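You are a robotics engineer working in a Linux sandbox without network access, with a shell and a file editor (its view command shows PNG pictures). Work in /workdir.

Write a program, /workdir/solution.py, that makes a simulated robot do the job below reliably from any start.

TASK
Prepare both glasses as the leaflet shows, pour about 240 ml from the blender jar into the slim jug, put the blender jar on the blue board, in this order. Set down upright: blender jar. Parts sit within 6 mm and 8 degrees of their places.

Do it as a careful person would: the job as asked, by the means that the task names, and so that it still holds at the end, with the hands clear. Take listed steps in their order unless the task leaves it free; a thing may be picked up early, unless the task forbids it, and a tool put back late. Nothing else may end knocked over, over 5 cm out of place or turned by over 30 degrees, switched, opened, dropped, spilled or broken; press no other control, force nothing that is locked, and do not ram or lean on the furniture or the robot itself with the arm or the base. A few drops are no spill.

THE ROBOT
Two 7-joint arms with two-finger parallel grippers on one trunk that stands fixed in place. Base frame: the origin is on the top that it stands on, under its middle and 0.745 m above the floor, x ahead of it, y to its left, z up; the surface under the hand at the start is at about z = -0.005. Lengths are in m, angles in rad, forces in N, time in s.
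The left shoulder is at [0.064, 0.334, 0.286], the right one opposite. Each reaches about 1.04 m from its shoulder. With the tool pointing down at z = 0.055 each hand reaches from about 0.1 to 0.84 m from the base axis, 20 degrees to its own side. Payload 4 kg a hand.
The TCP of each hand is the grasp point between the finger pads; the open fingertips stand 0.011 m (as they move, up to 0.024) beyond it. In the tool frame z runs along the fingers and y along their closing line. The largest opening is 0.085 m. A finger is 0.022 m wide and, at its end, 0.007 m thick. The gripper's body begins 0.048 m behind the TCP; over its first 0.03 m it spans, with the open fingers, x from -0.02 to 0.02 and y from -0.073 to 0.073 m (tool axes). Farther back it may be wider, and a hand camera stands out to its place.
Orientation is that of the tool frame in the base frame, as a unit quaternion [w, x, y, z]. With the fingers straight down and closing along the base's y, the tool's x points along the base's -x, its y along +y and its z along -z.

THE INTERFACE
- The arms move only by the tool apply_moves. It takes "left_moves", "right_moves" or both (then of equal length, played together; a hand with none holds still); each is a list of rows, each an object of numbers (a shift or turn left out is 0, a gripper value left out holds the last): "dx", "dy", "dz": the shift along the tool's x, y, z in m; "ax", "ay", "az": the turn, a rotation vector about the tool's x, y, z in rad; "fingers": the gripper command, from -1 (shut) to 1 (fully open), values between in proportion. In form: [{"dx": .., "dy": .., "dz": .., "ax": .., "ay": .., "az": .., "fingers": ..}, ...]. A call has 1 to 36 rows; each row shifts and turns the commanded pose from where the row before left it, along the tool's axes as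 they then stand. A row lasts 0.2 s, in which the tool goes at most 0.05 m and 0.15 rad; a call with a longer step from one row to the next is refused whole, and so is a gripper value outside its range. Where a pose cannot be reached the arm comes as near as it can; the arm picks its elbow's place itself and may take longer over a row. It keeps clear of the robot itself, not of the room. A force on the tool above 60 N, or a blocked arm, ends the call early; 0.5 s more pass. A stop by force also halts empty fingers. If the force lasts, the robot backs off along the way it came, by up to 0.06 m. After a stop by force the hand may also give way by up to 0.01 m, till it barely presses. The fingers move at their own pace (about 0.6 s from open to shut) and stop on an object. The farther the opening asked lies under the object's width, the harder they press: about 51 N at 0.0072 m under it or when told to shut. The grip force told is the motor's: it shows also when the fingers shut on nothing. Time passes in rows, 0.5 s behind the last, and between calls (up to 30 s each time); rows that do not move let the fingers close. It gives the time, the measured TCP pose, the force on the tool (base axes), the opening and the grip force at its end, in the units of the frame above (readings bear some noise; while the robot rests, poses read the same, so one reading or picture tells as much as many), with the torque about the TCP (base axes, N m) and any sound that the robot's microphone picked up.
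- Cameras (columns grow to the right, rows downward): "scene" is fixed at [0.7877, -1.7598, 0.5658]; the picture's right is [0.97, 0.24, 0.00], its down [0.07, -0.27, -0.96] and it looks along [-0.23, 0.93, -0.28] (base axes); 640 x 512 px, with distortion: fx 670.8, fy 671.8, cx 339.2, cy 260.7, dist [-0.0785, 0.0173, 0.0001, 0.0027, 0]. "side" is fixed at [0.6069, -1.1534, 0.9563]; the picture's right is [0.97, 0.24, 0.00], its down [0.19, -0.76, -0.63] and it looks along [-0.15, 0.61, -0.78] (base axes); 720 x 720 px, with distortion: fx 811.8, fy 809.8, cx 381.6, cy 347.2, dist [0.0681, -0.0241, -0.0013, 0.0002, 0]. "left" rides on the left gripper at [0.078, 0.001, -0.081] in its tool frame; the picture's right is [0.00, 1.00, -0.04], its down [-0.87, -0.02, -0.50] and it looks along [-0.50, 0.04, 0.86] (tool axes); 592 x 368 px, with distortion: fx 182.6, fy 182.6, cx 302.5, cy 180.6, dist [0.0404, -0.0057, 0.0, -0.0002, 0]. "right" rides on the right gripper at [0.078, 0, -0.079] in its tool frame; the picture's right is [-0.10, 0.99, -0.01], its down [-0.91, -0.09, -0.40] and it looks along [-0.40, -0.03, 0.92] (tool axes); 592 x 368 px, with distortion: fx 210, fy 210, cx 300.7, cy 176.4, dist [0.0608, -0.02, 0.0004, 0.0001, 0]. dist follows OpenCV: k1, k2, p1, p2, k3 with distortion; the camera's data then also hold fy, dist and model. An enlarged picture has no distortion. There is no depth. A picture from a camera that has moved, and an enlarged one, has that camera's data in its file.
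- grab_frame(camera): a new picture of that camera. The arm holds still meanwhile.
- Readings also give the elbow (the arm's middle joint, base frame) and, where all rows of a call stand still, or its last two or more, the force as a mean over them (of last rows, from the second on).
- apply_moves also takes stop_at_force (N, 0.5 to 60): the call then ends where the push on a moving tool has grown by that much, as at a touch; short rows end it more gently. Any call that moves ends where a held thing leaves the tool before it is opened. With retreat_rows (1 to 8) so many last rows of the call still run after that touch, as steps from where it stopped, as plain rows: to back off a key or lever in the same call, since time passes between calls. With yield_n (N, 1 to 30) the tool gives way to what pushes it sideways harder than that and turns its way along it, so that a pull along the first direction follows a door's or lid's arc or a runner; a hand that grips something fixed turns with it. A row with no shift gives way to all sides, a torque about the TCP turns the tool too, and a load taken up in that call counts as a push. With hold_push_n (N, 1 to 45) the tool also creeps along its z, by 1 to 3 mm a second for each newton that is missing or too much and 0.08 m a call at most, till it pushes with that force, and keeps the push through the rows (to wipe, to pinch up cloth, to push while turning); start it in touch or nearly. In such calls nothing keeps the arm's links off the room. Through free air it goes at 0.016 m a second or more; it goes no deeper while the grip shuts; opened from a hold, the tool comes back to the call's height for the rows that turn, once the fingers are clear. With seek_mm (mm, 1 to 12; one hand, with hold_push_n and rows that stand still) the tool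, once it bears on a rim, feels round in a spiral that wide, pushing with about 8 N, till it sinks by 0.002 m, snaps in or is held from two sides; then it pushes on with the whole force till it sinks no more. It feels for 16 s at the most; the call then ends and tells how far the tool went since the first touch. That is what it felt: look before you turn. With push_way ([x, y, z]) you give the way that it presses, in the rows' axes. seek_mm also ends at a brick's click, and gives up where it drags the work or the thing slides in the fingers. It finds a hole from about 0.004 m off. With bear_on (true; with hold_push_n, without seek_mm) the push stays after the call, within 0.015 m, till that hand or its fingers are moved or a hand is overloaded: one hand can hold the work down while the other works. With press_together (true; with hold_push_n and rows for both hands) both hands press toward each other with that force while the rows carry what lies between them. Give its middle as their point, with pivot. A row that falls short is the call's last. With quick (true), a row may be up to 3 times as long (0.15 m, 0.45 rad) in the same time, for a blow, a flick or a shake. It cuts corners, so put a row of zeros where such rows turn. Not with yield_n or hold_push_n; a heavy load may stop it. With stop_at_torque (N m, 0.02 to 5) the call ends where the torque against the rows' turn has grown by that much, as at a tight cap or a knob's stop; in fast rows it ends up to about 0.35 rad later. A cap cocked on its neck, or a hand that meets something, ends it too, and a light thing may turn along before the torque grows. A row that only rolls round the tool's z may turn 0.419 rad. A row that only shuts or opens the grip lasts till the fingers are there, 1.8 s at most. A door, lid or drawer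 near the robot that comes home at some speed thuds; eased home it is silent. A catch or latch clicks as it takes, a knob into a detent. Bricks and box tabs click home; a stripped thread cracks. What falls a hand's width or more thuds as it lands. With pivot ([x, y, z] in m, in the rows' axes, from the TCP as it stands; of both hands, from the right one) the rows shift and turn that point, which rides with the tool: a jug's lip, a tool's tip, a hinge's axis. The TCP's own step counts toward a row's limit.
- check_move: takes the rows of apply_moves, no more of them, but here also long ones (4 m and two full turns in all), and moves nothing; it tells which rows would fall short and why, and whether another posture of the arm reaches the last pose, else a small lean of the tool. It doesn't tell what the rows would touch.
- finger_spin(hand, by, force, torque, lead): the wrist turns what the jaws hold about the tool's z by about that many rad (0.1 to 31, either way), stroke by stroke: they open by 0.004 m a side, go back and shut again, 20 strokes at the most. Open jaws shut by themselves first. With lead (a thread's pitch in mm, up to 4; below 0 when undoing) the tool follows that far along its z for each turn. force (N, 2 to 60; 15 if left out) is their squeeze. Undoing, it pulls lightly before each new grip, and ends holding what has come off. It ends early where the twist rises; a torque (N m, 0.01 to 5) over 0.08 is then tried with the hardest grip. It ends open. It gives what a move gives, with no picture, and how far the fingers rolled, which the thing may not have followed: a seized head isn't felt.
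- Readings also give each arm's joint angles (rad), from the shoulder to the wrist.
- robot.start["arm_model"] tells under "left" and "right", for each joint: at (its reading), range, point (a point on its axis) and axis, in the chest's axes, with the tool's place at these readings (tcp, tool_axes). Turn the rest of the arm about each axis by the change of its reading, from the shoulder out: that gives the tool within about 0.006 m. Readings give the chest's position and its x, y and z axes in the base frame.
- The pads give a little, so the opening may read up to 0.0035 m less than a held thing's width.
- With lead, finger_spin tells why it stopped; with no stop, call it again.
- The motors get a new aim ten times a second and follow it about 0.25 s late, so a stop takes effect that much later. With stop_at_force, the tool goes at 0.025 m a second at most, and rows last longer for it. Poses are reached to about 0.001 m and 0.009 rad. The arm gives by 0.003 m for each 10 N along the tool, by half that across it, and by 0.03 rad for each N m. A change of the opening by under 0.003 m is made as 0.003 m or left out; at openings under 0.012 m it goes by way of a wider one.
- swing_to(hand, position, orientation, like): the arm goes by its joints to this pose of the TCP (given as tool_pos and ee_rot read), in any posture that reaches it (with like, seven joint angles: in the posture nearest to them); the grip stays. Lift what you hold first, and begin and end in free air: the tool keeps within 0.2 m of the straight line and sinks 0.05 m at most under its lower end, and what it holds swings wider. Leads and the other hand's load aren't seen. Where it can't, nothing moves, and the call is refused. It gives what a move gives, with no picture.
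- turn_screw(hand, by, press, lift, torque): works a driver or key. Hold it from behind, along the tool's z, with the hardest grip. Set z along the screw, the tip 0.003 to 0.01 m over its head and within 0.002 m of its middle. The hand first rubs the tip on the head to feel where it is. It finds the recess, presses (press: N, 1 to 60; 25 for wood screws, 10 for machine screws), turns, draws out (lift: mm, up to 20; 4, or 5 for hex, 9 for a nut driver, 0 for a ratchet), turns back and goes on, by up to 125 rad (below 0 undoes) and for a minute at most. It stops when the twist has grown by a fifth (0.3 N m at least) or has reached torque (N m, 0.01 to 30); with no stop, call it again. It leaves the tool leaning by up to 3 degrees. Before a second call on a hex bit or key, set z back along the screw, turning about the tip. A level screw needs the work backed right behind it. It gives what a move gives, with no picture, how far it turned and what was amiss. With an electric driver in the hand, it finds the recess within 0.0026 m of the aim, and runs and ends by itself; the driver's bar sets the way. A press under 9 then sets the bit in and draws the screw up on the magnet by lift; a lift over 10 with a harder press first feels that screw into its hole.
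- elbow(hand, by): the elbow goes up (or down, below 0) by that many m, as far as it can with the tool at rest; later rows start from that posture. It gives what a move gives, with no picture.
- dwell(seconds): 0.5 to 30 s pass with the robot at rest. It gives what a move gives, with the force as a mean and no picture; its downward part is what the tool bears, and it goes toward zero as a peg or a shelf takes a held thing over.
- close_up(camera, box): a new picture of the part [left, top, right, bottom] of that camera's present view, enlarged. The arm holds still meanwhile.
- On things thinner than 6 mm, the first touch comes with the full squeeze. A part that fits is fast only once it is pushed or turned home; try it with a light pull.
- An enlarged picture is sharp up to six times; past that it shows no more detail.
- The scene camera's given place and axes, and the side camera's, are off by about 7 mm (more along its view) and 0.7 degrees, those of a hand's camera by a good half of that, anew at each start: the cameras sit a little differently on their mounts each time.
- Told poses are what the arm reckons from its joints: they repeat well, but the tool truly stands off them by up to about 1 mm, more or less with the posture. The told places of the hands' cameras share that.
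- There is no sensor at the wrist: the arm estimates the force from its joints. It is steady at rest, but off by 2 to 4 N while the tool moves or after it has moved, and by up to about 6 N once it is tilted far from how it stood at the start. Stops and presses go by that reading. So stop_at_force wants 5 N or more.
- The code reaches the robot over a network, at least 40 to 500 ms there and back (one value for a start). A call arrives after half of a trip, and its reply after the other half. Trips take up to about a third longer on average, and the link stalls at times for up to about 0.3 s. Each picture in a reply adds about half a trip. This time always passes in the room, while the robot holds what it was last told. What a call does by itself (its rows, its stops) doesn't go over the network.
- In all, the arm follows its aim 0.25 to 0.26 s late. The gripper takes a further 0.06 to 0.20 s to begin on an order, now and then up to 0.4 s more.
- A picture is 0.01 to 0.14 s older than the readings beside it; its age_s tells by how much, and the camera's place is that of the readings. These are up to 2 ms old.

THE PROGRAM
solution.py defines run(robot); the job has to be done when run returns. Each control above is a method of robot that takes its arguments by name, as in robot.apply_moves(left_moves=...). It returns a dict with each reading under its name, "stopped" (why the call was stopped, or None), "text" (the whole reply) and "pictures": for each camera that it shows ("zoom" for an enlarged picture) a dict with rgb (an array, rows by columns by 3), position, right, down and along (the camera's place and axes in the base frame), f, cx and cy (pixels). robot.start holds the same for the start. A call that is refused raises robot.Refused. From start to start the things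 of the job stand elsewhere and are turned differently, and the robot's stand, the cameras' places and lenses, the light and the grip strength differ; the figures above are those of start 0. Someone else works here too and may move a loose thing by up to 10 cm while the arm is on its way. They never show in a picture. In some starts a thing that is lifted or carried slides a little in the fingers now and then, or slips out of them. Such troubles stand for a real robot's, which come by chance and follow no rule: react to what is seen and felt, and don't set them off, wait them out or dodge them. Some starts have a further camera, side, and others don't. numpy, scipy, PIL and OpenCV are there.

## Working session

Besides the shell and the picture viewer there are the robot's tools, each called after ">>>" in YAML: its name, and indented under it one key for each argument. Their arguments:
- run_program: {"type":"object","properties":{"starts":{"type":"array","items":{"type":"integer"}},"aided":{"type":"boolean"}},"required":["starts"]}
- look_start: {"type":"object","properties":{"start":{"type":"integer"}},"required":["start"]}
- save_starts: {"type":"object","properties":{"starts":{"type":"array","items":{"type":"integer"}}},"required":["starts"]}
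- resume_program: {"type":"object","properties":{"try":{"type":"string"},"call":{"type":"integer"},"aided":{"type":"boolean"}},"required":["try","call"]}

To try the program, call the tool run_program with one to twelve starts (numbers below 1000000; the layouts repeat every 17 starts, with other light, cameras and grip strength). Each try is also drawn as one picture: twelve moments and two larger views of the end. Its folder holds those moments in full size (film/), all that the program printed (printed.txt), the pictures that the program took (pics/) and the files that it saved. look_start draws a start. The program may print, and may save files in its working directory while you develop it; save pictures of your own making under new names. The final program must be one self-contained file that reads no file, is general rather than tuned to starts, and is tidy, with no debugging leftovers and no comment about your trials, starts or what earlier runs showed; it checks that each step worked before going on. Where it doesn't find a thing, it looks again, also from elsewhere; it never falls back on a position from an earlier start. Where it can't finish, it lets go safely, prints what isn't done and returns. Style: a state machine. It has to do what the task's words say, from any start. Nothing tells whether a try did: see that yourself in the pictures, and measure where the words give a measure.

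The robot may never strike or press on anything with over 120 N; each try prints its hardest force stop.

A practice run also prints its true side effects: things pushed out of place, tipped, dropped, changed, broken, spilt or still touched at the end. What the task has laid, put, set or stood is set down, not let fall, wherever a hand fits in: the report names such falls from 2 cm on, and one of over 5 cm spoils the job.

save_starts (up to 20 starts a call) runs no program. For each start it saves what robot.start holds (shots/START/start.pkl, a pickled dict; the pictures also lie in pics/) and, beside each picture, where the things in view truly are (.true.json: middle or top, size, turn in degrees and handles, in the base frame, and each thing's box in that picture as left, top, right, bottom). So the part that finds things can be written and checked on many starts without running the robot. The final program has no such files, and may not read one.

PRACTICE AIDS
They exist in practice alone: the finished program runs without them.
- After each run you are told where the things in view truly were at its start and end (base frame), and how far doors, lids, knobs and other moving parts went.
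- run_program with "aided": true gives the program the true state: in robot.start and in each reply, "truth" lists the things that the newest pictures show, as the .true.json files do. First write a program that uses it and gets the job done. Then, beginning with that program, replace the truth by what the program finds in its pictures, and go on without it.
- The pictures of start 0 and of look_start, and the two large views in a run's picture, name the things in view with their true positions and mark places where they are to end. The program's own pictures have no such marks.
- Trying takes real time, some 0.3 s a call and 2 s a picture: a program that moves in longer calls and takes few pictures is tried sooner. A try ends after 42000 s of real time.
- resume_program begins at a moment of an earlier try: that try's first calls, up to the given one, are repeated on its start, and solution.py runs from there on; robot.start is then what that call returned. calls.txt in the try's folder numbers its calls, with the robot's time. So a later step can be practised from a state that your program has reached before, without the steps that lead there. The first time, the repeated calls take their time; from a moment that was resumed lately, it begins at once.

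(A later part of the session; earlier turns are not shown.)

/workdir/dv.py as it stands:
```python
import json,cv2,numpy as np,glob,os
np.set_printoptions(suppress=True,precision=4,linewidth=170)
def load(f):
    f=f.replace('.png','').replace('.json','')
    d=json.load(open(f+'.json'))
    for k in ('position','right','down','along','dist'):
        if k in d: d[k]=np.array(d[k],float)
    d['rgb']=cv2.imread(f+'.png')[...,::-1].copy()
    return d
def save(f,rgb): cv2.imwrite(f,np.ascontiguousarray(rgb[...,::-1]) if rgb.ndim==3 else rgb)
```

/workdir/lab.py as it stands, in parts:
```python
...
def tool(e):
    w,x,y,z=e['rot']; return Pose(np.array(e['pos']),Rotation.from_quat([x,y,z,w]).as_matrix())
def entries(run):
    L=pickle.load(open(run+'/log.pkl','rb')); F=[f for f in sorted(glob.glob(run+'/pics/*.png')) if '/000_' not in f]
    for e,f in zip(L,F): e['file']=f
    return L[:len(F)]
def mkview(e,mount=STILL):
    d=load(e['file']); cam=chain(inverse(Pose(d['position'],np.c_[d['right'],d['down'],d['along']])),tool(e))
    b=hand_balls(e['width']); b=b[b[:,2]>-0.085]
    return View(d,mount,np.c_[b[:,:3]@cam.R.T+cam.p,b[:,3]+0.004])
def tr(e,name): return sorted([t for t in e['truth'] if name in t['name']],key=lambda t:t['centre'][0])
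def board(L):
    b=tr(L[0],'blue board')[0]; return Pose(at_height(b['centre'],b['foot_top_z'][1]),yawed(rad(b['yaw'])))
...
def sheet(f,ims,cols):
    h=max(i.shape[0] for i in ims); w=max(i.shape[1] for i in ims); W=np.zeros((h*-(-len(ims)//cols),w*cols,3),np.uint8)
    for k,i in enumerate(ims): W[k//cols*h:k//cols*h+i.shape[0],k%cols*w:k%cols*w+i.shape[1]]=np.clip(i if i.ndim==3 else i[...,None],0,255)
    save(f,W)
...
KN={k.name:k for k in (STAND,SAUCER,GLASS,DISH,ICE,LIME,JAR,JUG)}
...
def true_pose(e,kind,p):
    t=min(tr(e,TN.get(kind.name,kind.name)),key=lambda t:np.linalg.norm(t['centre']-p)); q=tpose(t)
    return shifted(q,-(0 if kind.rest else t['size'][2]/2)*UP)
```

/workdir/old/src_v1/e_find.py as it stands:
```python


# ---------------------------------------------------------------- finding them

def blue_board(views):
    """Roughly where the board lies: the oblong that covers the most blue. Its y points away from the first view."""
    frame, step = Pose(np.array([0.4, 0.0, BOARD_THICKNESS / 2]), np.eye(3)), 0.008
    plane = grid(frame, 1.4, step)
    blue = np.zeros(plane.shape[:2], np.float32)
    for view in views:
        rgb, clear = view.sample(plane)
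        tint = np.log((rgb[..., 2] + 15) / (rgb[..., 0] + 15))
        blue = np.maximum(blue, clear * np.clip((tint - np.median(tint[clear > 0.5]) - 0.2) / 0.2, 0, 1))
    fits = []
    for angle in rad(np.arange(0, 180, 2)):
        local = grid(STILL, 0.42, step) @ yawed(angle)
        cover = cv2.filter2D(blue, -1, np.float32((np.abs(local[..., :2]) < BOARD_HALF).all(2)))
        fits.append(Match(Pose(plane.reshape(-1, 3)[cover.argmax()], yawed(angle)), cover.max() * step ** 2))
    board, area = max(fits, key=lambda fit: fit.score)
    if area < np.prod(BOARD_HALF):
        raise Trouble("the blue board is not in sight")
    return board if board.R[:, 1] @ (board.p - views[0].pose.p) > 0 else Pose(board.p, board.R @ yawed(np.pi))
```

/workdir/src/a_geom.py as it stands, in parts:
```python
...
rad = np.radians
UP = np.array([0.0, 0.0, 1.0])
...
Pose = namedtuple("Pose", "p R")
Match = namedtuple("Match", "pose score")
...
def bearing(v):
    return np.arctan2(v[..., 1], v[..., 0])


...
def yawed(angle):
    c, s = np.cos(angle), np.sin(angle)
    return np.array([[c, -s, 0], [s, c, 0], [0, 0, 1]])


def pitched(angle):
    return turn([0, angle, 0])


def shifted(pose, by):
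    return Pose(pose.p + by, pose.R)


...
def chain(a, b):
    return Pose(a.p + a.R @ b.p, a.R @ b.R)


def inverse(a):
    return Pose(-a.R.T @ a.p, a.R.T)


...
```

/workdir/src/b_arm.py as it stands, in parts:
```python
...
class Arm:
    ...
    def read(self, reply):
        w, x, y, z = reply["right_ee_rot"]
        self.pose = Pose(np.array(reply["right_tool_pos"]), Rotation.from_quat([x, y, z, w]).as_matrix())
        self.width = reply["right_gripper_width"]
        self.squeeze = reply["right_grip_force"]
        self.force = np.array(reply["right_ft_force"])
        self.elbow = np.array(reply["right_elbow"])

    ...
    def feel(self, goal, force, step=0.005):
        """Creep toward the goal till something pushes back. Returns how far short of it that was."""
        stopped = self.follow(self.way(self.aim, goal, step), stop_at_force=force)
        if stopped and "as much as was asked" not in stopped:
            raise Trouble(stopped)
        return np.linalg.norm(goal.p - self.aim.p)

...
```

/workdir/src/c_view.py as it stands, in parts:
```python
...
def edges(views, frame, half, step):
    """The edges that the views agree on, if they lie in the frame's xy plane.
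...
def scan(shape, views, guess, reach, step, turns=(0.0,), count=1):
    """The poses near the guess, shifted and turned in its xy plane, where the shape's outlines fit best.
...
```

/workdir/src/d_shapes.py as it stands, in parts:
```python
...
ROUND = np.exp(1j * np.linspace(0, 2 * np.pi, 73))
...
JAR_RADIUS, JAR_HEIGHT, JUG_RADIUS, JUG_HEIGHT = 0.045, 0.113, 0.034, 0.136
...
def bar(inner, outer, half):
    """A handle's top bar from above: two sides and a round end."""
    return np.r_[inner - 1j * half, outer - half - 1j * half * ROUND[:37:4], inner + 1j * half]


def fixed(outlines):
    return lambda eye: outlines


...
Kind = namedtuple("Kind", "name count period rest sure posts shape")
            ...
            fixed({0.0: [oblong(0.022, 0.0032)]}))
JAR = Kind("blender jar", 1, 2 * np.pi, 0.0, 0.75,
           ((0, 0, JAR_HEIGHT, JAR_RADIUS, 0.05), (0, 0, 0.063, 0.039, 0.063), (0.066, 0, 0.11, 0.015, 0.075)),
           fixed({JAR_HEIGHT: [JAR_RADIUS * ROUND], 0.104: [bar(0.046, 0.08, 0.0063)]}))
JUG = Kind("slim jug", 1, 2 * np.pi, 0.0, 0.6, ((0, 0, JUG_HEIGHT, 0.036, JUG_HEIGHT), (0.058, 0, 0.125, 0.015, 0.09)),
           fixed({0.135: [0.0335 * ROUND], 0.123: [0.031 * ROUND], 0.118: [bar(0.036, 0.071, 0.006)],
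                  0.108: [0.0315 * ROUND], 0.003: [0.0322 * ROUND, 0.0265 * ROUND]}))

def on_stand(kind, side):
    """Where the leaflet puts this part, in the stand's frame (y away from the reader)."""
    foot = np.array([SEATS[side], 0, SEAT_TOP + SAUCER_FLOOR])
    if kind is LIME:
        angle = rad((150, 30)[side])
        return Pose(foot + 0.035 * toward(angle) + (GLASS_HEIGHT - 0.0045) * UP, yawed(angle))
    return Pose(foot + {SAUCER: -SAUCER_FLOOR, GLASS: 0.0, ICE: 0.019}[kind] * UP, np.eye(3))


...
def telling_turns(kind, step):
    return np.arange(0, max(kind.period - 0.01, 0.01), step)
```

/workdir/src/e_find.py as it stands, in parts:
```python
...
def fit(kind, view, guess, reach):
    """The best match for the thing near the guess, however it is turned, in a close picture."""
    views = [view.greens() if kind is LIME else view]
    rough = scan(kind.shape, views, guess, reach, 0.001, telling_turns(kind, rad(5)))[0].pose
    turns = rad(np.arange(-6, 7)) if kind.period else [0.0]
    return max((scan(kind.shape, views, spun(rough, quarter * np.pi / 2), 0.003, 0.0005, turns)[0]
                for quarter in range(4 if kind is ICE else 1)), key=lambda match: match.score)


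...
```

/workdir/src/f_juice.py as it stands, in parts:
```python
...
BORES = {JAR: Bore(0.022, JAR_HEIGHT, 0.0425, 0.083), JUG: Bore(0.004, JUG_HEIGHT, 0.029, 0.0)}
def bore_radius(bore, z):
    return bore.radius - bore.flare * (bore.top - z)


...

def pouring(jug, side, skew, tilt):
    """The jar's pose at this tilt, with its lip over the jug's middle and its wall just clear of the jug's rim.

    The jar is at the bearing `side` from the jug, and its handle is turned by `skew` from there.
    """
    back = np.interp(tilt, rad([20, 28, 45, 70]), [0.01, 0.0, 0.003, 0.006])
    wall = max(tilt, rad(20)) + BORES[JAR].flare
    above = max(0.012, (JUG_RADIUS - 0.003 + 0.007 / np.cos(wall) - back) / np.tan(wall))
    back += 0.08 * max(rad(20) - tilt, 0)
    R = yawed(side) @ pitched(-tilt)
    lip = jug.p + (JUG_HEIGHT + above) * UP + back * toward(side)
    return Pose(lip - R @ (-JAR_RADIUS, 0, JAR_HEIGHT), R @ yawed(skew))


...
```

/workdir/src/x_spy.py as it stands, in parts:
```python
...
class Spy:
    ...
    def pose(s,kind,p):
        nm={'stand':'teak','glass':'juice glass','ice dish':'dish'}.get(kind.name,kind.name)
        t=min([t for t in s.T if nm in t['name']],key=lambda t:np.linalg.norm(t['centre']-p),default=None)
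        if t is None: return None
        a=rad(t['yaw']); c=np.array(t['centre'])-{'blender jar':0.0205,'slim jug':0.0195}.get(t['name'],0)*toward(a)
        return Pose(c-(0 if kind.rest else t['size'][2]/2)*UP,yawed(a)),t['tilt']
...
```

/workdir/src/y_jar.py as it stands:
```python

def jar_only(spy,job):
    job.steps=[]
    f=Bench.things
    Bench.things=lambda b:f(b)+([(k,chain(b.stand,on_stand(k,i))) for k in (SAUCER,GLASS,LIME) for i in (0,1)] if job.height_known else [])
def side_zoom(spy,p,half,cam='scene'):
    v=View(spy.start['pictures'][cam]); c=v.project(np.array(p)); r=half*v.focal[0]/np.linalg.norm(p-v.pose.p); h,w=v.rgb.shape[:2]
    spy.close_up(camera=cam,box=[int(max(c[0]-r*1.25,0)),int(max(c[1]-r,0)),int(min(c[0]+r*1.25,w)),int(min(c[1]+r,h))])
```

>>> run_program:
  starts: [13,22]
  aided: true

```text
start 13: the program ran to its end; ended at 254 s after 100 calls; force stops 0; side effects: none; picture: runs/021_start13/film.png
truly, at the start (base frame, m): teak glass stand middle [0.44, -0.56, 0.015], turned -61.0 degrees; steel glass saucer middle [0.286, -0.611, 0.016], turned -9.0 degrees; juice glass middle [0.38, -0.378, 0.047], turned 97.0 degrees; big ice cube middle [0.393, -0.736, 0.026], turned 23.0 degrees; lime wheel middle [0.231, -0.367, 0.042], turned -143.0 degrees; steel glass saucer middle [0.188, -0.472, 0.016], turned 40.0 degrees; juice glass middle [0.482, -0.778, 0.047], turned 178.0 degrees; big ice cube middle [0.323, -0.757, 0.026], turned 56.0 degrees; lime wheel middle [0.281, -0.33, 0.042], turned -143.0 degrees; blender jar middle [0.641, -0.684, 0.064], turned -21.0 degrees; slim jug middle [0.566, -0.558, 0.075], turned -63.0 degrees; blue board middle [0.418, -0.589, 0.001], turned -53.0 degrees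; oval ice dish middle [0.357, -0.75, 0.013], turned -167.0 degrees; napkin middle [0.286, -0.093, 0.01], its own corners [[0.298, -0.147, -0.004], [0.21, -0.097, 0.019], [0.229, -0.1, 0.009], [0.379, -0.103, -0.004]], 29% lying open
truly, at the end (base frame, m): teak glass stand middle [0.44, -0.56, 0.015], turned -61.0 degrees; steel glass saucer middle [0.286, -0.611, 0.016], turned -9.0 degrees; juice glass middle [0.38, -0.378, 0.047], turned 97.0 degrees; big ice cube middle [0.393, -0.736, 0.026], turned 23.0 degrees; lime wheel middle [0.231, -0.367, 0.042], turned -143.0 degrees; steel glass saucer middle [0.188, -0.472, 0.016], turned 40.0 degrees; juice glass middle [0.482, -0.778, 0.047], turned 178.0 degrees; big ice cube middle [0.323, -0.757, 0.026], turned 56.0 degrees; lime wheel middle [0.281, -0.33, 0.042], turned -143.0 degrees; blender jar middle [0.599, -0.735, 0.064], turned -138.0 degrees; slim jug middle [0.566, -0.558, 0.075], turned -63.0 degrees; blue board middle [0.418, -0.589, 0.001], turned -53.0 degrees; oval ice dish middle [0.357, -0.75, 0.013], turned -167.0 degrees; small steel cup middle [0.256, -0.348, 0.027], turned -53.0 degrees; juice leaflet middle [0.681, -0.375, 0.128], turned -51.0 degrees; napkin middle [0.286, -0.093, 0.01], its own corners [[0.298, -0.147, -0.004], [0.21, -0.097, 0.019], [0.229, -0.1, 0.009], [0.379, -0.103, -0.004]], 29% lying open
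truly, parts that move: yellow sweet box right front ear turns from 90 (shut) to 0 (open) degrees: -0 at the start, -0 to -0 on the way, -0 at the end

start 22: the program ran to its end; ended at 318 s after 132 calls; force stops 0; side effects: none; picture: runs/021_start22/film.png
truly, at the start (base frame, m): teak glass stand middle [0.465, -0.546, 0.014], turned -48.0 degrees; steel glass saucer middle [0.294, -0.595, 0.015], turned -19.0 degrees; juice glass middle [0.381, -0.36, 0.046], turned 39.0 degrees; big ice cube middle [0.39, -0.742, 0.025], turned -125.0 degrees; lime wheel middle [0.245, -0.355, 0.041], turned -138.0 degrees; steel glass saucer middle [0.234, -0.466, 0.015], turned 167.0 degrees; juice glass middle [0.562, -0.763, 0.046], turned -142.0 degrees; big ice cube middle [0.43, -0.692, 0.025], turned -27.0 degrees; lime wheel middle [0.286, -0.317, 0.041], turned -138.0 degrees; blender jar middle [0.681, -0.66, 0.063], turned -118.0 degrees; slim jug middle [0.594, -0.513, 0.074], turned -179.0 degrees; blue board middle [0.451, -0.56, 0.0], turned -48.0 degrees; basket middle [0.44, 0.071, 0.009], turned 132.0 degrees; napkin middle [0.283, -0.071, 0.009], its own corners [[0.299, -0.124, -0.005], [0.208, -0.08, 0.018], [0.227, -0.081, 0.008], [0.376, -0.075, -0.005]], 29% lying open; small steel cup middle [0.266, -0.336, 0.026], turned -48.0 degrees
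truly, at the end (base frame, m): teak glass stand middle [0.465, -0.546, 0.014], turned -48.0 degrees; steel glass saucer middle [0.294, -0.595, 0.015], turned -19.0 degrees; juice glass middle [0.381, -0.36, 0.046], turned 39.0 degrees; big ice cube middle [0.39, -0.742, 0.025], turned -125.0 degrees; lime wheel middle [0.245, -0.355, 0.041], turned -138.0 degrees; steel glass saucer middle [0.234, -0.466, 0.015], turned 167.0 degrees; juice glass middle [0.562, -0.763, 0.046], turned -142.0 degrees; big ice cube middle [0.43, -0.692, 0.025], turned -27.0 degrees; lime wheel middle [0.286, -0.317, 0.041], turned -138.0 degrees; blender jar middle [0.621, -0.642, 0.063], turned -143.0 degrees; slim jug middle [0.594, -0.513, 0.074], turned -179.0 degrees; blue board middle [0.451, -0.56, 0.0], turned -48.0 degrees; oval ice dish middle [0.411, -0.723, 0.012], turned 60.0 degrees; small steel cup middle [0.266, -0.336, 0.026], turned -48.0 degrees; juice leaflet middle [0.669, -0.331, 0.127], turned -46.0 degrees; basket middle [0.44, 0.071, 0.009], turned 132.0 degrees
truly, parts that move: yellow sweet box inner wall turns from 90 (shut) to 0 (open) degrees: 0 at the start, 0 to 0 on the way, 0 at the end; yellow sweet box right front ear turns from 90 (shut) to 0 (open) degrees: -0 at the start, -0 to -0 on the way, -0 at the end
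```

```bash
cd /workdir; for r in runs/021_*; do echo $r; grep -v '^ *$' $r/printed.txt | cut -c1-170 | tail -n +7; done
```

```text
runs/021_start13
   24 z0 0.0069 by 0.0004 [0.007]
   26 fit slim jug 1.24 [ 0.3 -0.1] 5 true[0.5 0.9 0.1] y-1 t0
   28 fit blender jar 1.60 [0.6 0.2] -1 true[0.8 0.5 0.6] y1 t0
turn 0.81582329300241 -118.15856119478548 [-0.0082 -0.0465  0.    ]
   32 grasp b-10 s0 f1 w 0.0129 52.1 F [ 1.  -0.5  2.7] true[-0.5 -0.   0.1] y-0 t0 j3 0.2
TURN_JAR 32 t97 
turned true[-1.1  0.2  0.6] y0 t0
   37 fit blender jar 1.63 [-0.2 -0. ] 0 true[-0.9  0.2  0.6] y-0 t0
   41 grasp b20 s0 f0 w 0.0123 52.0 F [ 2.5 -0.1  0.2] true[-0.8  0.2  0.6] y-0 t0 j3 -0.2
    up 0.0123 51.9 [ 1.3 -0.3 -4.2] [0.06, 0.45, 0.05] true[-0.8  0.7  0.6] y-0 t0
    0.008 0.0123 32.1 [ 1.1 -0.1 -3.9] [-0.01, 0.47, -0.01] true[ 0.6 -0.1 -0.9] y-0 t1
    0.011 0.0123 19.4 [ 0.6  0.1 -4.8] [-0.21, 0.35, 0.02] true[ 4.2  0.5 -3.9] y-0 t8
    down 0.0123 19.3 [ 0.  -0.9  1.7] [0.14, 0.05, 0.02] true[-0.7 -0.5  0.7] y-0 t0
   53 fit blender jar 1.63 [-1.1 -0.1] 0 true[-1.2  0.2  0.6] y-1 t0
   57 grasp b30 s0 f0 w 0.0123 51.4 F [1.2 0.3 2.2] true[-0.9 -0.1 -0.4] y0 t0 j3 -0.3
    up 0.0123 51.4 [ 1.1  0.3 -4.5] [-0.08, 0.48, 0.06] true[ 2.1  0.1 -2.2] y1 t3
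    0.008 0.0123 31.6 [ 1.2  0.6 -3.9] [-0.17, 0.47, -0.19] true[ 1.5  0.8 -3. ] y0 t3
    0.011 0.0123 18.7 [1.3 0.4 0.1] [0.14, 0.05, -0.22] true[ 4.6  0.2 -5.3] y1 t8
    down 0.0123 19.0 [0.6 0.8 3.4] [-0.08, 0.23, -0.06] true[-1.1 -0.6  0.6] y0 t0
   69 fit blender jar 1.61 [-0.4  0.4] 0 true[-0.8 -0.6  0.6] y-0 t0
   73 grasp b45 s0 f0 w 0.0123 51.3 F [ 2.5 -0.3  1.2] true[-0.2 -0.3 -0.3] y-0 t0 j3 -0.4
    up 0.0123 51.7 [ 2.4 -0.1 -4.8] [0.13, 0.64, -0.06] true[-0.8 -0.1 -0.5] y-0 t0
    0.008 0.0123 31.6 [ 1.8  0.  -4.6] [0.07, 0.66, -0.08] true[-0.6  0.7 -0.3] y-0 t0
    0.011 0.0123 20.7 [ 1.8  0.8 -2.9] [-0.24, 0.56, -0.09] true[ 5.4  0.4 -5.5] y0 t9
    down 0.0123 21.7 [1.8 0.3 1.6] [0.12, 0.32, -0.1] true[ 0.1 -0.1  0.3] y-0 t0
   85 fit blender jar 1.50 [-0.1 -0.6] 1 true[-0.7  0.   0.6] y-1 t0
   89 grasp b60 s0 f0 w 0.0129 51.5 F [3.1 0.7 1.7] true[-1.4  0.2 -1.5] y0 t0 j3 -0.5
    up 0.0129 51.8 [ 3.2  1.  -4. ] [-0.18, 0.77, -0.03] true[-1.1  0.3 -1.2] y0 t0
    0.008 0.0129 31.8 [ 3.4  0.8 -4.2] [-0.15, 0.8, -0.11] true[-1.3  0.8 -2.2] y0 t0
    0.011 0.0129 21.2 [ 3.6 -0.1 -0.2] [0.13, 0.46, -0.03] true[ 6.6  0.6 -7. ] y0 t9
    down 0.0123 21.3 [3.6 0.1 1.7] [0.04, 0.45, 0.26] true[-0.3  0.1 -1.1] y0 t0
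WITHDRAW 99 t247 
Not done: 240 ml in the jug (0 ml are poured)
END saucer true[  31.9 -159.4  -12. ] y0 t0 true[ -92.1 -159.4  -12. ] y0 t0
END glass true[-126.3   35.8  -15.5] y0 t0 true[149.  -69.  -15.5] y-0 t0
END ice cube true[ 193.1 -126.4  -16. ] y84 t0 true[  69.1 -126.4  -16. ] y84 t0
END lime wheel true[138.5 132.  -55.5] y-52 t0 true[-343.4  146.3  -55.5] y68 t0
FIN 100 253.4 22.171184928
runs/021_start22
   22 z0 0.0060 by 0.0006 [0.006]
   26 fit slim jug 1.12 [-0.2  0.6] 16 true[ 0.4 -0.2  0. ] y16 t0
   28 fit blender jar 1.13 [-0.2  0.3] 157 true[-0.4 -0.4  0.5] y-154 t0
turn 2.6287776691710203 -175.74164796215183 [-0.0503  0.0172  0.    ]
gauge: the blender jar is not in the fingers
RECOVER 34 t98 
   40 fit slim jug 1.17 [-0.1 -0.3] 14 true[ 0.5 -0.1  0. ] y2 t0
   56 survey stand:1 blender jar:1 saucer:1 saucer:1 ice dish:2 glass:2 glass:0 slim jug:1 lime wheel:5 lime wheel:7 ice cube:6 ice cube:6 saucer:160 saucer:213 glass:147
   60 fit blender jar 1.25 [-0.   1.1] 4 true[ 0.4 -0.   0.5] y0 t0
turn 1.6383883217031538 -21.71473071115228 [-0.05    0.0178 -0.    ]
   64 grasp b-10 s0 f1 w 0.0127 67.3 F [ 0.9 -0.5 -0.7] true[0.7 0.3 0.4] y0 t0 j3 0.4
TURN_JAR 64 t180 
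turned true[0.  2.1 0.5] y-2 t0
   69 fit blender jar 1.33 [0.5 1.7] -2 true[-0.5  0.3  0.5] y-0 t0
   73 grasp b20 s0 f0 w 0.0125 67.9 F [ 0.9  1.2 -1.2] true[ 0.2 -0.1  0.6] y-0 t0 j3 -0.4
    up 0.0125 67.4 [ 0.5  1.4 -5.9] [-0.27, 0.27, -0.12] true[ 2.8  0.1 -2.8] y-0 t4
    0.008 0.0125 35.9 [ 0.8  0.3 -5.5] [-0.24, 0.38, -0.01] true[ 2.6  0.2 -2.4] y-0 t4
    0.011 0.0125 18.7 [ 1.7  0.3 -1.4] [0.08, -0.04, -0.03] true[ 4.   0.4 -5.3] y-0 t7
    down 0.0125 18.7 [-2.1 -1.3  1.2] [0.1, 0.01, -0.02] true[-1.1 -1.   0.2] y-0 t0
   85 fit blender jar 1.38 [ 0.5 -0. ] -0 true[-0.2 -0.2  0.5] y0 t0
   89 grasp b30 s0 f0 w 0.0125 67.9 F [ 2.9  1.  -1.5] true[-1.5 -0.1 -0.2] y0 t0 j3 -0.5
    up 0.0125 67.3 [ 1.9  1.9 -7.5] [-0.25, 0.25, -0.12] true[ 4.4 -0.3 -5.7] y0 t7
    0.008 0.0125 35.5 [ 2.7  0.1 -6. ] [-0.08, 0.39, -0.08] true[ 4.5 -0.1 -5.9] y0 t7
    0.011 0.0125 21.2 [ 2.1  0.5 -4. ] [-0.09, 0.35, -0.02] true[ 4.2 -1.1 -5.9] y0 t7
    down 0.0125 21.1 [-0.8 -1.2  1.4] [0.04, -0.08, -0.02] true[ 0.3 -1.  -0.9] y0 t0
   101 fit blender jar 1.39 [ 1.5 -0.2] -0 true[-0.3  0.2  0.5] y1 t0
   105 grasp b45 s0 f0 w 0.0125 67.8 F [ 2.3  1.9 -2.2] true[-1.7  0.3  0.1] y-0 t0 j3 -0.7
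    up 0.0125 68.0 [ 1.3  1.2 -8. ] [-0.32, 0.25, -0.08] true[ 2.  -0.4 -4.2] y-0 t6
    0.008 0.0125 34.8 [ 3.2  1.5 -6.5] [0.04, 0.16, -0.08] true[ 4.4  0.2 -6.9] y-0 t8
    0.011 0.0125 20.3 [ 2.9  1.5 -5.4] [-0.04, 0.12, -0.05] true[ 4.4  0.3 -5.9] y-0 t8
    down 0.0125 21.0 [-1.2  0.4  0.7] [-0.07, -0.04, -0.14] true[-0.2 -0.4 -1. ] y1 t0
   117 fit blender jar 1.31 [1.7 0.5] -0 true[-0.6  0.2  0.5] y-0 t0
   121 grasp b60 s0 f0 w 0.0125 68.2 F [ 0.4 -0.7 -0.8] true[-1.6 -0.2 -1.3] y-0 t0 j3 -0.8
    up 0.0125 67.5 [ 2.1  0.6 -7.9] [-0.03, 0.39, -0.2] true[-0.5  0.1 -1.3] y0 t1
    0.008 0.0127 34.8 [ 0.8  2.1 -2.3] [0.0, 0.0, -0.42] true[ 7.1 -0.4 -7.5] y0 t8
    0.011 0.0127 20.7 [ 2.5  0.7 -3.9] [0.05, 0.32, 0.07] true[ 7.7 -0.7 -7.7] y0 t8
    down 0.0125 21.2 [-0.9 -0.3  1. ] [0.07, -0.01, -0.05] true[ 1.5 -1.1 -2. ] y0 t1
WITHDRAW 131 t312 
Not done: 240 ml in the jug (0 ml are poured)
END saucer true[ -16.  -159.9  -12. ] y0 t0 true[-140.  -159.9  -12. ] y0 t0
END glass true[-132.4   62.   -15.5] y0 t0 true[164.2 -73.1 -15.5] y-0 t0
END ice cube true[ 147.1 -123.7  -16. ] y21 t0 true[  23.1 -123.7  -16. ] y21 t0
END lime wheel true[172.5  96.5 -55.5] y-60 t0 true[-329.7  193.5  -55.5] y60 t0
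FIN 132 317.8 35.135719983
```

```bash
cd /workdir
python - <<'E'
from lab import *
L=entries('runs/021_start22')
print([(e['n'],e['kw']['camera']) for e in L if e['n']>24])
sel=[e for e in L if e['n'] in (26,28,60)]+[e for e in L if e['n']>70 and (e['kw']['camera']=='scene' or 'box' not in e['kw'])]
ims=[]
for e in sel:
    im=load(e['file'])['rgb']; s=min(592/im.shape[1],368/im.shape[0]); ims.append(cv2.resize(im,None,fx=s,fy=s))
sheet('tmp/a.png',ims[:3]+ims[3::2][:3]+ims[4::2][:3],3)
E
```

```text
[(26, 'right'), (28, 'right'), (30, 'right'), (40, 'right'), (42, 'right'), (44, 'right'), (46, 'right'), (48, 'right'), (50, 'right'), (52, 'right'), (54, 'right'), (56, 'right'), (60, 'right'), (62, 'right'), (69, 'right'), (71, 'right'), (75, 'scene'), (76, 'right'), (85, 'right'), (87, 'right'), (91, 'scene'), (92, 'right'), (101, 'right'), (103, 'right'), (107, 'scene'), (108, 'right'), (117, 'right'), (119, 'right'), (123, 'scene'), (124, 'right')]
```

View /workdir/tmp/a.png

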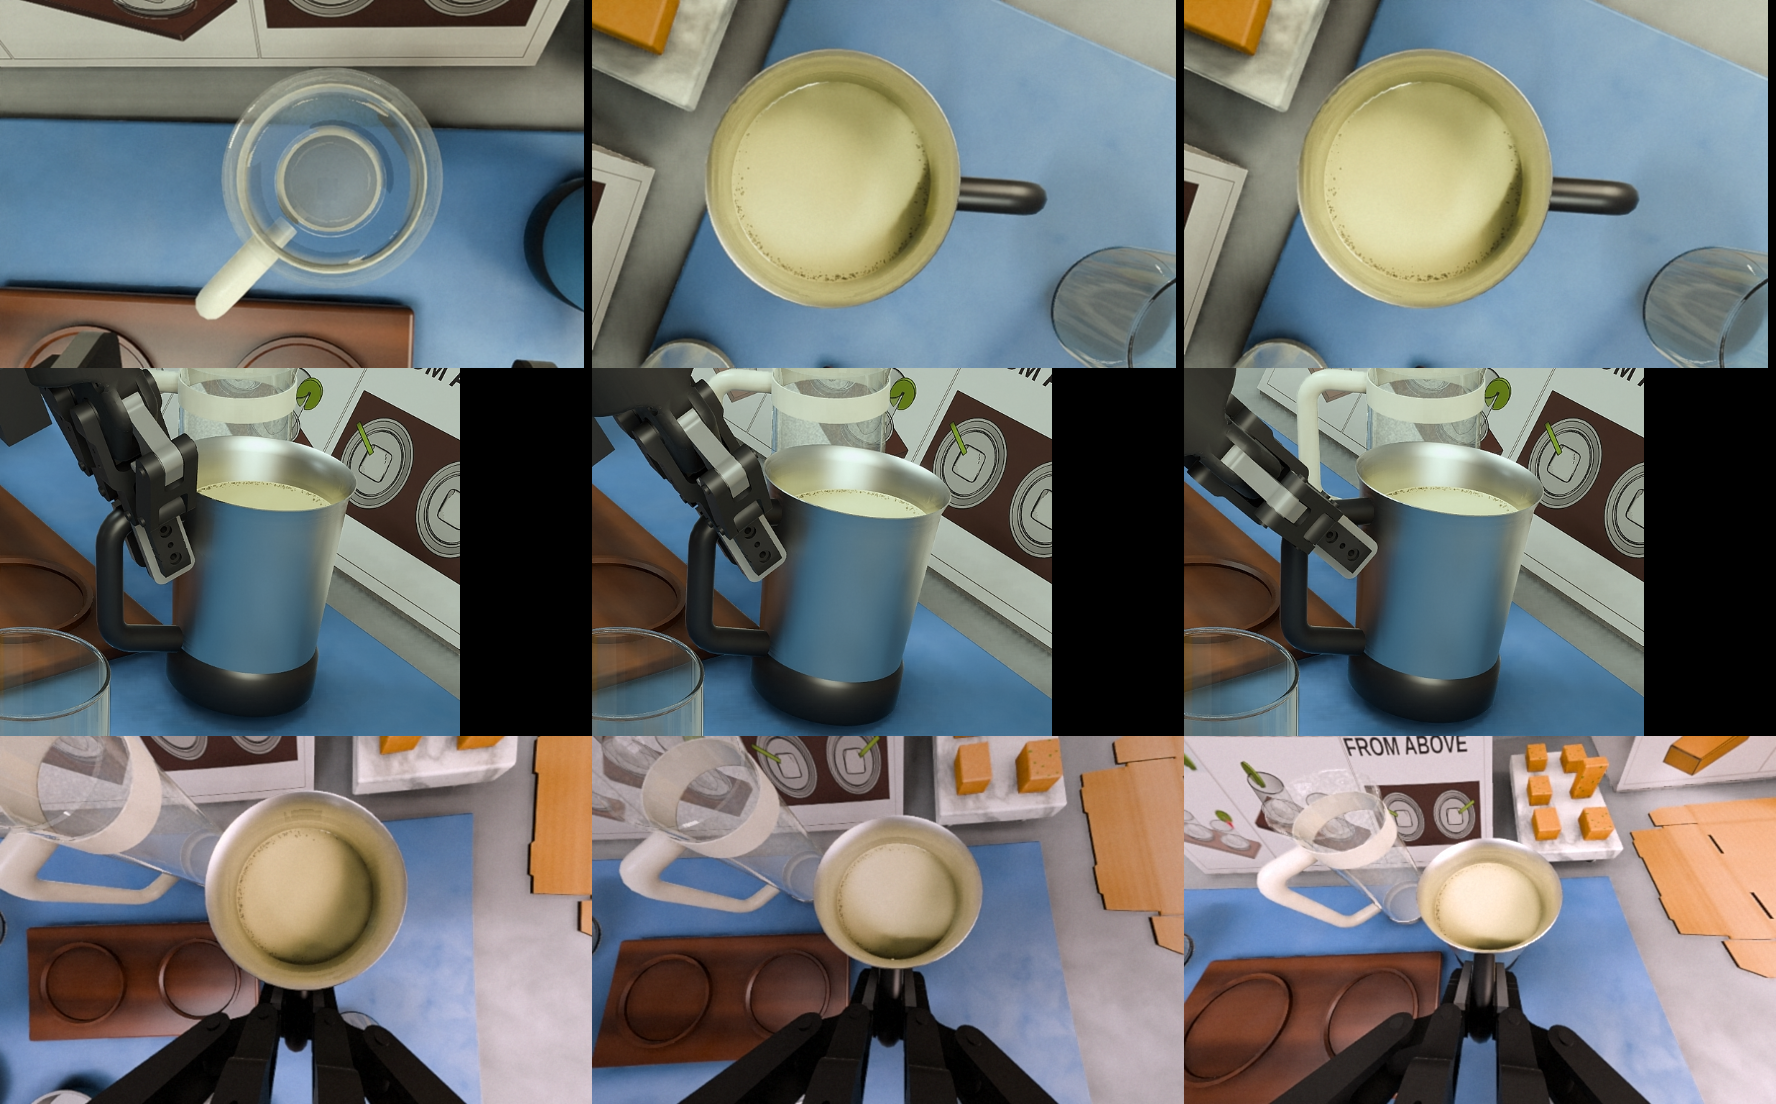

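```bash
cd /workdir && python - <<'E'
s=open('src/e_find.py').read()
s=s.replace('''    turns = rad(np.arange(-6, 7)) if kind.period else [0.0]
''','''    if kind in (JAR, JUG):
        rough = scan(kind.shape, views, rough, 0, 0.001, telling_turns(kind, rad(1.25)))[0].pose
    turns = rad(np.arange(-6, 7)) if kind.period else [0.0]
''')
open('src/e_find.py','w').write(s)
s=open('src/f_juice.py').read()
s=s.replace('''def pouring(jug''','''def jar_in_hand(view, guess, level):
    """Where the held jar is, which may have sagged from the upright guess: its rim and the juice's level edge tell."""
    mouth = shifted(guess, JAR_HEIGHT * UP)
    eye, ring = (view.pose.p - mouth.p) @ mouth.R, ROUND[::2]
    best, spans = np.array([0.0, 0.0, -0.008, rad(7)]), np.array([0.014, 0.004, 0.013, rad(11)])
    for step, counts in ((0.0012, (23, 7, 14, 10)), (0.0005, (13, 7, 13, 15))):
        tries = best + spans * np.array(list(product(*(np.linspace(-1, 1, count) for count in counts))))
        x, y, z, sag = tries.T[:, :, None]
        shore = level - bore_radius(BORES[JAR], level) * np.tan(sag) * ring.real
        field, scores = edges([view], mouth, 0.072, step), 0
        for spot, height in ((JAR_RADIUS * ring, 0), (bore_radius(BORES[JAR], shore) * ring, shore - JAR_HEIGHT)):
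            tipped = x + 1j * z + (spot.real + 1j * height) * np.exp(1j * sag)
            seen = (tipped.real + 1j * (spot.imag + y) - complex(*eye[:2])) * eye[2] / (eye[2] - tipped.imag)
            cell = ((seen[:, 1:] + complex(*eye[:2])) / step + len(field) // 2 * (1 + 1j)).astype(np.complex64)
            found = cv2.remap(field, cell.real, cell.imag, cv2.INTER_LINEAR) @ [1, 1j]
            along = np.roll(cell, -1, 1) - np.roll(cell, 1, 1)
            scores = scores - np.mean((found * np.conj(along) / along).real, 1) / 2
        best = tries[scores.argmax()]
        spans = np.array([0.002, 0.001, 0.003, rad(3.5)])
    best = np.average(tries, 0, np.maximum(scores - 0.9 * scores.max(), 1e-12))
    R = guess.R @ pitched(-best[3])
    return Match(Pose(mouth.p + mouth.R @ best[:3] - JAR_HEIGHT * R[:, 2], R), scores.max())


def pouring(jug''')
open('src/f_juice.py','w').write(s)
E
cat > t15.py <<'E'
from lab import *
np.set_printoptions(suppress=True,precision=1)
for run in sorted(glob.glob('runs/02[01]_*')):
    for e in entries(run):
        if e['guess'] and e['guess'][0] in('blender jar','slim jug') and e['width']>0.08:
            k=KN[e['guess'][0]]; g=Pose(*e['guess'][1:]); t0=time.time(); m=fit(k,mkview(e,Pose(*e['mount'])),g,0.02); q=true_pose(e,k,g.p)
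            print('%s%d:%.2f/%.0f/%.1fs'%(k.name[-2],e['n'],m.score,np.degrees(bearing((q.R.T@m.pose.R)[:,0])),time.time()-t0),end=' ')
    print()
E
cat > t16.py <<'E'
from lab import *
np.set_printoptions(suppress=True,precision=1)
for r0 in (0.0415,0.0425,0.0435):
  BORES[JAR]=BORES[JAR]._replace(radius=r0); print(r0)
  for run in sorted(glob.glob('runs/021_*')):
    for e in entries(run):
        if e['hold'] and 'box' not in e['kw']:
            g=chain(tool(e),inverse(Pose(*e['hold']))); g=Pose(g.p,yawed(bearing(g.R[:,0]))); t0=time.time(); m=jar_in_hand(mkview(e,Pose(*e['mount'])),g,0.088); t=tr(e,'blender')[0]
            c=m.pose.p+m.pose.R@[0.0205,0,0.057]
            print(e['n'],'%.2f'%m.score,'sag %.1f'%np.degrees(np.arcsin(m.pose.R[2,0])),t['tilt'],(t['centre']-c)@g.R*1000,(m.pose.p-g.p)@g.R*1000,'%.1fs'%(time.time()-t0))
E
python t15.py; python t16.py
```

```text
u246:1.13/1/4.8s a248:1.61/-0/2.2s a250:1.56/-1/2.3s a252:0.98/137/2.2s a254:1.60/-0/2.2s 
u193:1.15/1/5.0s a195:1.39/-0/2.3s a197:1.40/2/2.3s a199:1.47/-2/2.3s a201:1.34/-0/2.3s u217:1.06/1/4.9s a219:1.29/-1/2.2s a221:1.37/-1/2.2s a223:1.42/1/2.2s a225:1.35/-3/2.1s 
u226:1.07/-1/4.6s a228:1.57/-1/2.1s a230:1.36/-141/2.1s a232:0.91/-1/2.1s a234:1.59/-2/2.1s u250:1.00/-1/4.9s a252:1.58/-0/2.4s a254:1.54/2/2.4s a256:0.96/-3/2.3s 
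u26:1.24/1/4.9s a28:1.60/-0/2.4s a37:1.62/0/2.2s a53:1.62/1/2.3s a69:1.60/0/2.3s a85:1.50/1/2.4s 
u26:1.16/-0/5.0s a28:1.22/-0/2.2s u40:1.17/-0/5.0s a60:1.25/-0/2.3s a69:1.32/-0/2.3s a85:1.38/-0/2.3s a101:1.39/-1/2.3s a117:1.31/0/2.3s 
0.0415
44 1.02 sag -2.2 0 [ 1.8 -2.6  6. ] [-4.7  3.2 -5.1] 0.2s
60 1.23 sag 4.0 3 [-0.5 -0.4 -0. ] [ 6.6  0.6 -4. ] 0.2s
76 1.19 sag -1.2 0 [ 1.4 -0.8  0.8] [-3.3  0.7 -1.4] 0.2s
92 1.06 sag -0.2 0 [ 0.4 -0.4  1.5] [-1.7  0.7 -3.2] 0.1s
76 1.03 sag 9.6 4 [-2.5 -0.8 -2.3] [15.   0.9 -3.6] 0.1s
92 1.08 sag 6.5 7 [ 0.7 -0.6  1.4] [10.4  0.4 -9.5] 0.2s
108 1.05 sag 7.7 6 [ 4.1 -0.3  3.4] [  5.6  -0.3 -10.3] 0.1s
124 0.85 sag -0.4 1 [ 2.3 -1.1  2.6] [-3.2  1.2 -4.3] 0.2s
0.0425
44 1.15 sag 10.5 0 [-6.3  0.3 -4.6] [16.2  0.3  1.8] 0.1s
60 1.37 sag 3.5 3 [-0.2 -0.3  0.4] [ 5.8  0.5 -4.3] 0.1s
76 1.32 sag 0.2 0 [ 0.1 -0.8  0.3] [-0.6  0.7 -1.4] 0.2s
92 1.14 sag -0.3 0 [ 0.7 -0.3  1.6] [-2.1  0.7 -3.3] 0.2s
76 0.94 sag 4.4 4 [ 1.2 -3.   4.5] [ 6.   3.1 -9.2] 0.2s
92 1.17 sag 7.9 7 [ 0.1 -0.6  0.4] [12.4  0.4 -8.8] 0.2s
108 1.04 sag 5.5 6 [ 1.3 -0.3  1.6] [ 6.3 -0.3 -8. ] 0.2s
124 0.92 sag -0.4 1 [ 1.9 -0.6  1.8] [-2.8  0.7 -3.5] 0.1s
0.0435
44 1.19 sag 6.8 0 [-4.2  0.2 -1.8] [10.3  0.4 -0.1] 0.2s
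60 1.37 sag 0.7 3 [ 1.1 -0.2  1.9] [ 1.7  0.5 -4.9] 0.1s
76 1.34 sag 0.4 0 [-0.3 -0.8  0.4] [-0.1  0.7 -1.5] 0.1s
92 1.22 sag -0.4 0 [ 0.8 -0.2  1.8] [-2.3  0.5 -3.4] 0.1s
76 1.03 sag -4.1 4 [ 6.1 -3.1  8.6] [ -7.3   3.2 -10.3] 0.1s
92 1.31 sag 6.7 7 [ 0.5 -0.7  1.2] [10.8  0.5 -9.4] 0.1s
108 1.16 sag 5.0 6 [ 0.5 -0.5  1.5] [ 6.5 -0.  -7.8] 0.1s
124 0.99 sag -0.4 1 [ 2.  -0.5  2.2] [-3.   0.6 -3.9] 0.2s
```

```bash
cd /workdir && python - <<'E'
s=open('src/d_shapes.py').read()
a=s.index('JAR = Kind'); b=s.index('def on_stand')
s=s[:a]+'''JAR_HANDLE, JUG_HANDLE = {0.104: [bar(0.046, 0.08, 0.0063)]}, {0.118: [bar(0.036, 0.071, 0.006)]}
JAR = Kind("blender jar", 1, 2 * np.pi, 0.0, 0.75,
           ((0, 0, JAR_HEIGHT, JAR_RADIUS, 0.05), (0, 0, 0.063, 0.039, 0.063), (0.066, 0, 0.11, 0.015, 0.075)),
           fixed({JAR_HEIGHT: [JAR_RADIUS * ROUND], **JAR_HANDLE}))
JUG = Kind("slim jug", 1, 2 * np.pi, 0.0, 0.6, ((0, 0, JUG_HEIGHT, 0.036, JUG_HEIGHT), (0.058, 0, 0.125, 0.015, 0.09)),
           fixed({0.135: [0.0335 * ROUND], 0.123: [0.031 * ROUND], 0.108: [0.0315 * ROUND],
                  0.003: [0.0322 * ROUND, 0.0265 * ROUND], **JUG_HANDLE}))
HANDLES = {JAR: fixed(JAR_HANDLE), JUG: fixed(JUG_HANDLE)}


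'''+s[b:]
open('src/d_shapes.py','w').write(s)
s=open('src/e_find.py').read()
s=s.replace('''    if kind in (JAR, JUG):
        rough = scan(kind.shape, views''','''    if kind in HANDLES:
        rough = scan(HANDLES[kind], views''')
open('src/e_find.py','w').write(s)
E
python t15.py; python - <<'E'
from lab import *
ims=[]
for run,ns in (('020_start13',(250,252)),('020_start3',(230,232)),('020_start22',(197,199))):
    ims+=[(lambda v:v.rgb*(0.6+0.4*v.clear[...,None]))(mkview(e)) for e in entries('runs/'+run) if e['n'] in ns]
sheet('tmp/a.png',ims[::2]+ims[1::2],3)
E
```

```text
u246:1.15/1/2.1s a248:1.60/0/1.4s a250:1.58/-1/1.4s a252:0.98/136/1.5s a254:1.58/1/1.5s 
u193:1.15/1/2.3s a195:1.35/-0/1.5s a197:1.40/2/1.5s a199:1.42/-2/1.5s a201:1.34/-0/1.5s u217:1.05/1/2.2s a219:1.28/-1/1.5s a221:1.37/-0/1.5s a223:1.42/1/1.5s a225:1.34/-3/1.5s 
u226:1.06/-1/2.2s a228:1.53/-0/1.5s a230:1.42/3/1.5s a232:0.91/-1/1.5s a234:1.57/-0/1.5s u250:1.00/-0/2.3s a252:1.58/-0/1.5s a254:1.48/1/1.5s a256:0.99/-3/1.5s 
u26:1.24/1/2.2s a28:1.59/0/1.5s a37:1.57/-1/1.5s a53:1.59/-0/1.5s a69:1.56/-1/1.5s a85:1.47/0/1.5s 
u26:1.17/0/2.2s a28:1.26/-0/1.4s u40:1.16/0/2.1s a60:1.25/-0/1.4s a69:1.33/0/1.4s a85:1.38/-0/1.4s a101:1.39/-1/1.4s a117:1.31/0/1.4s 
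```

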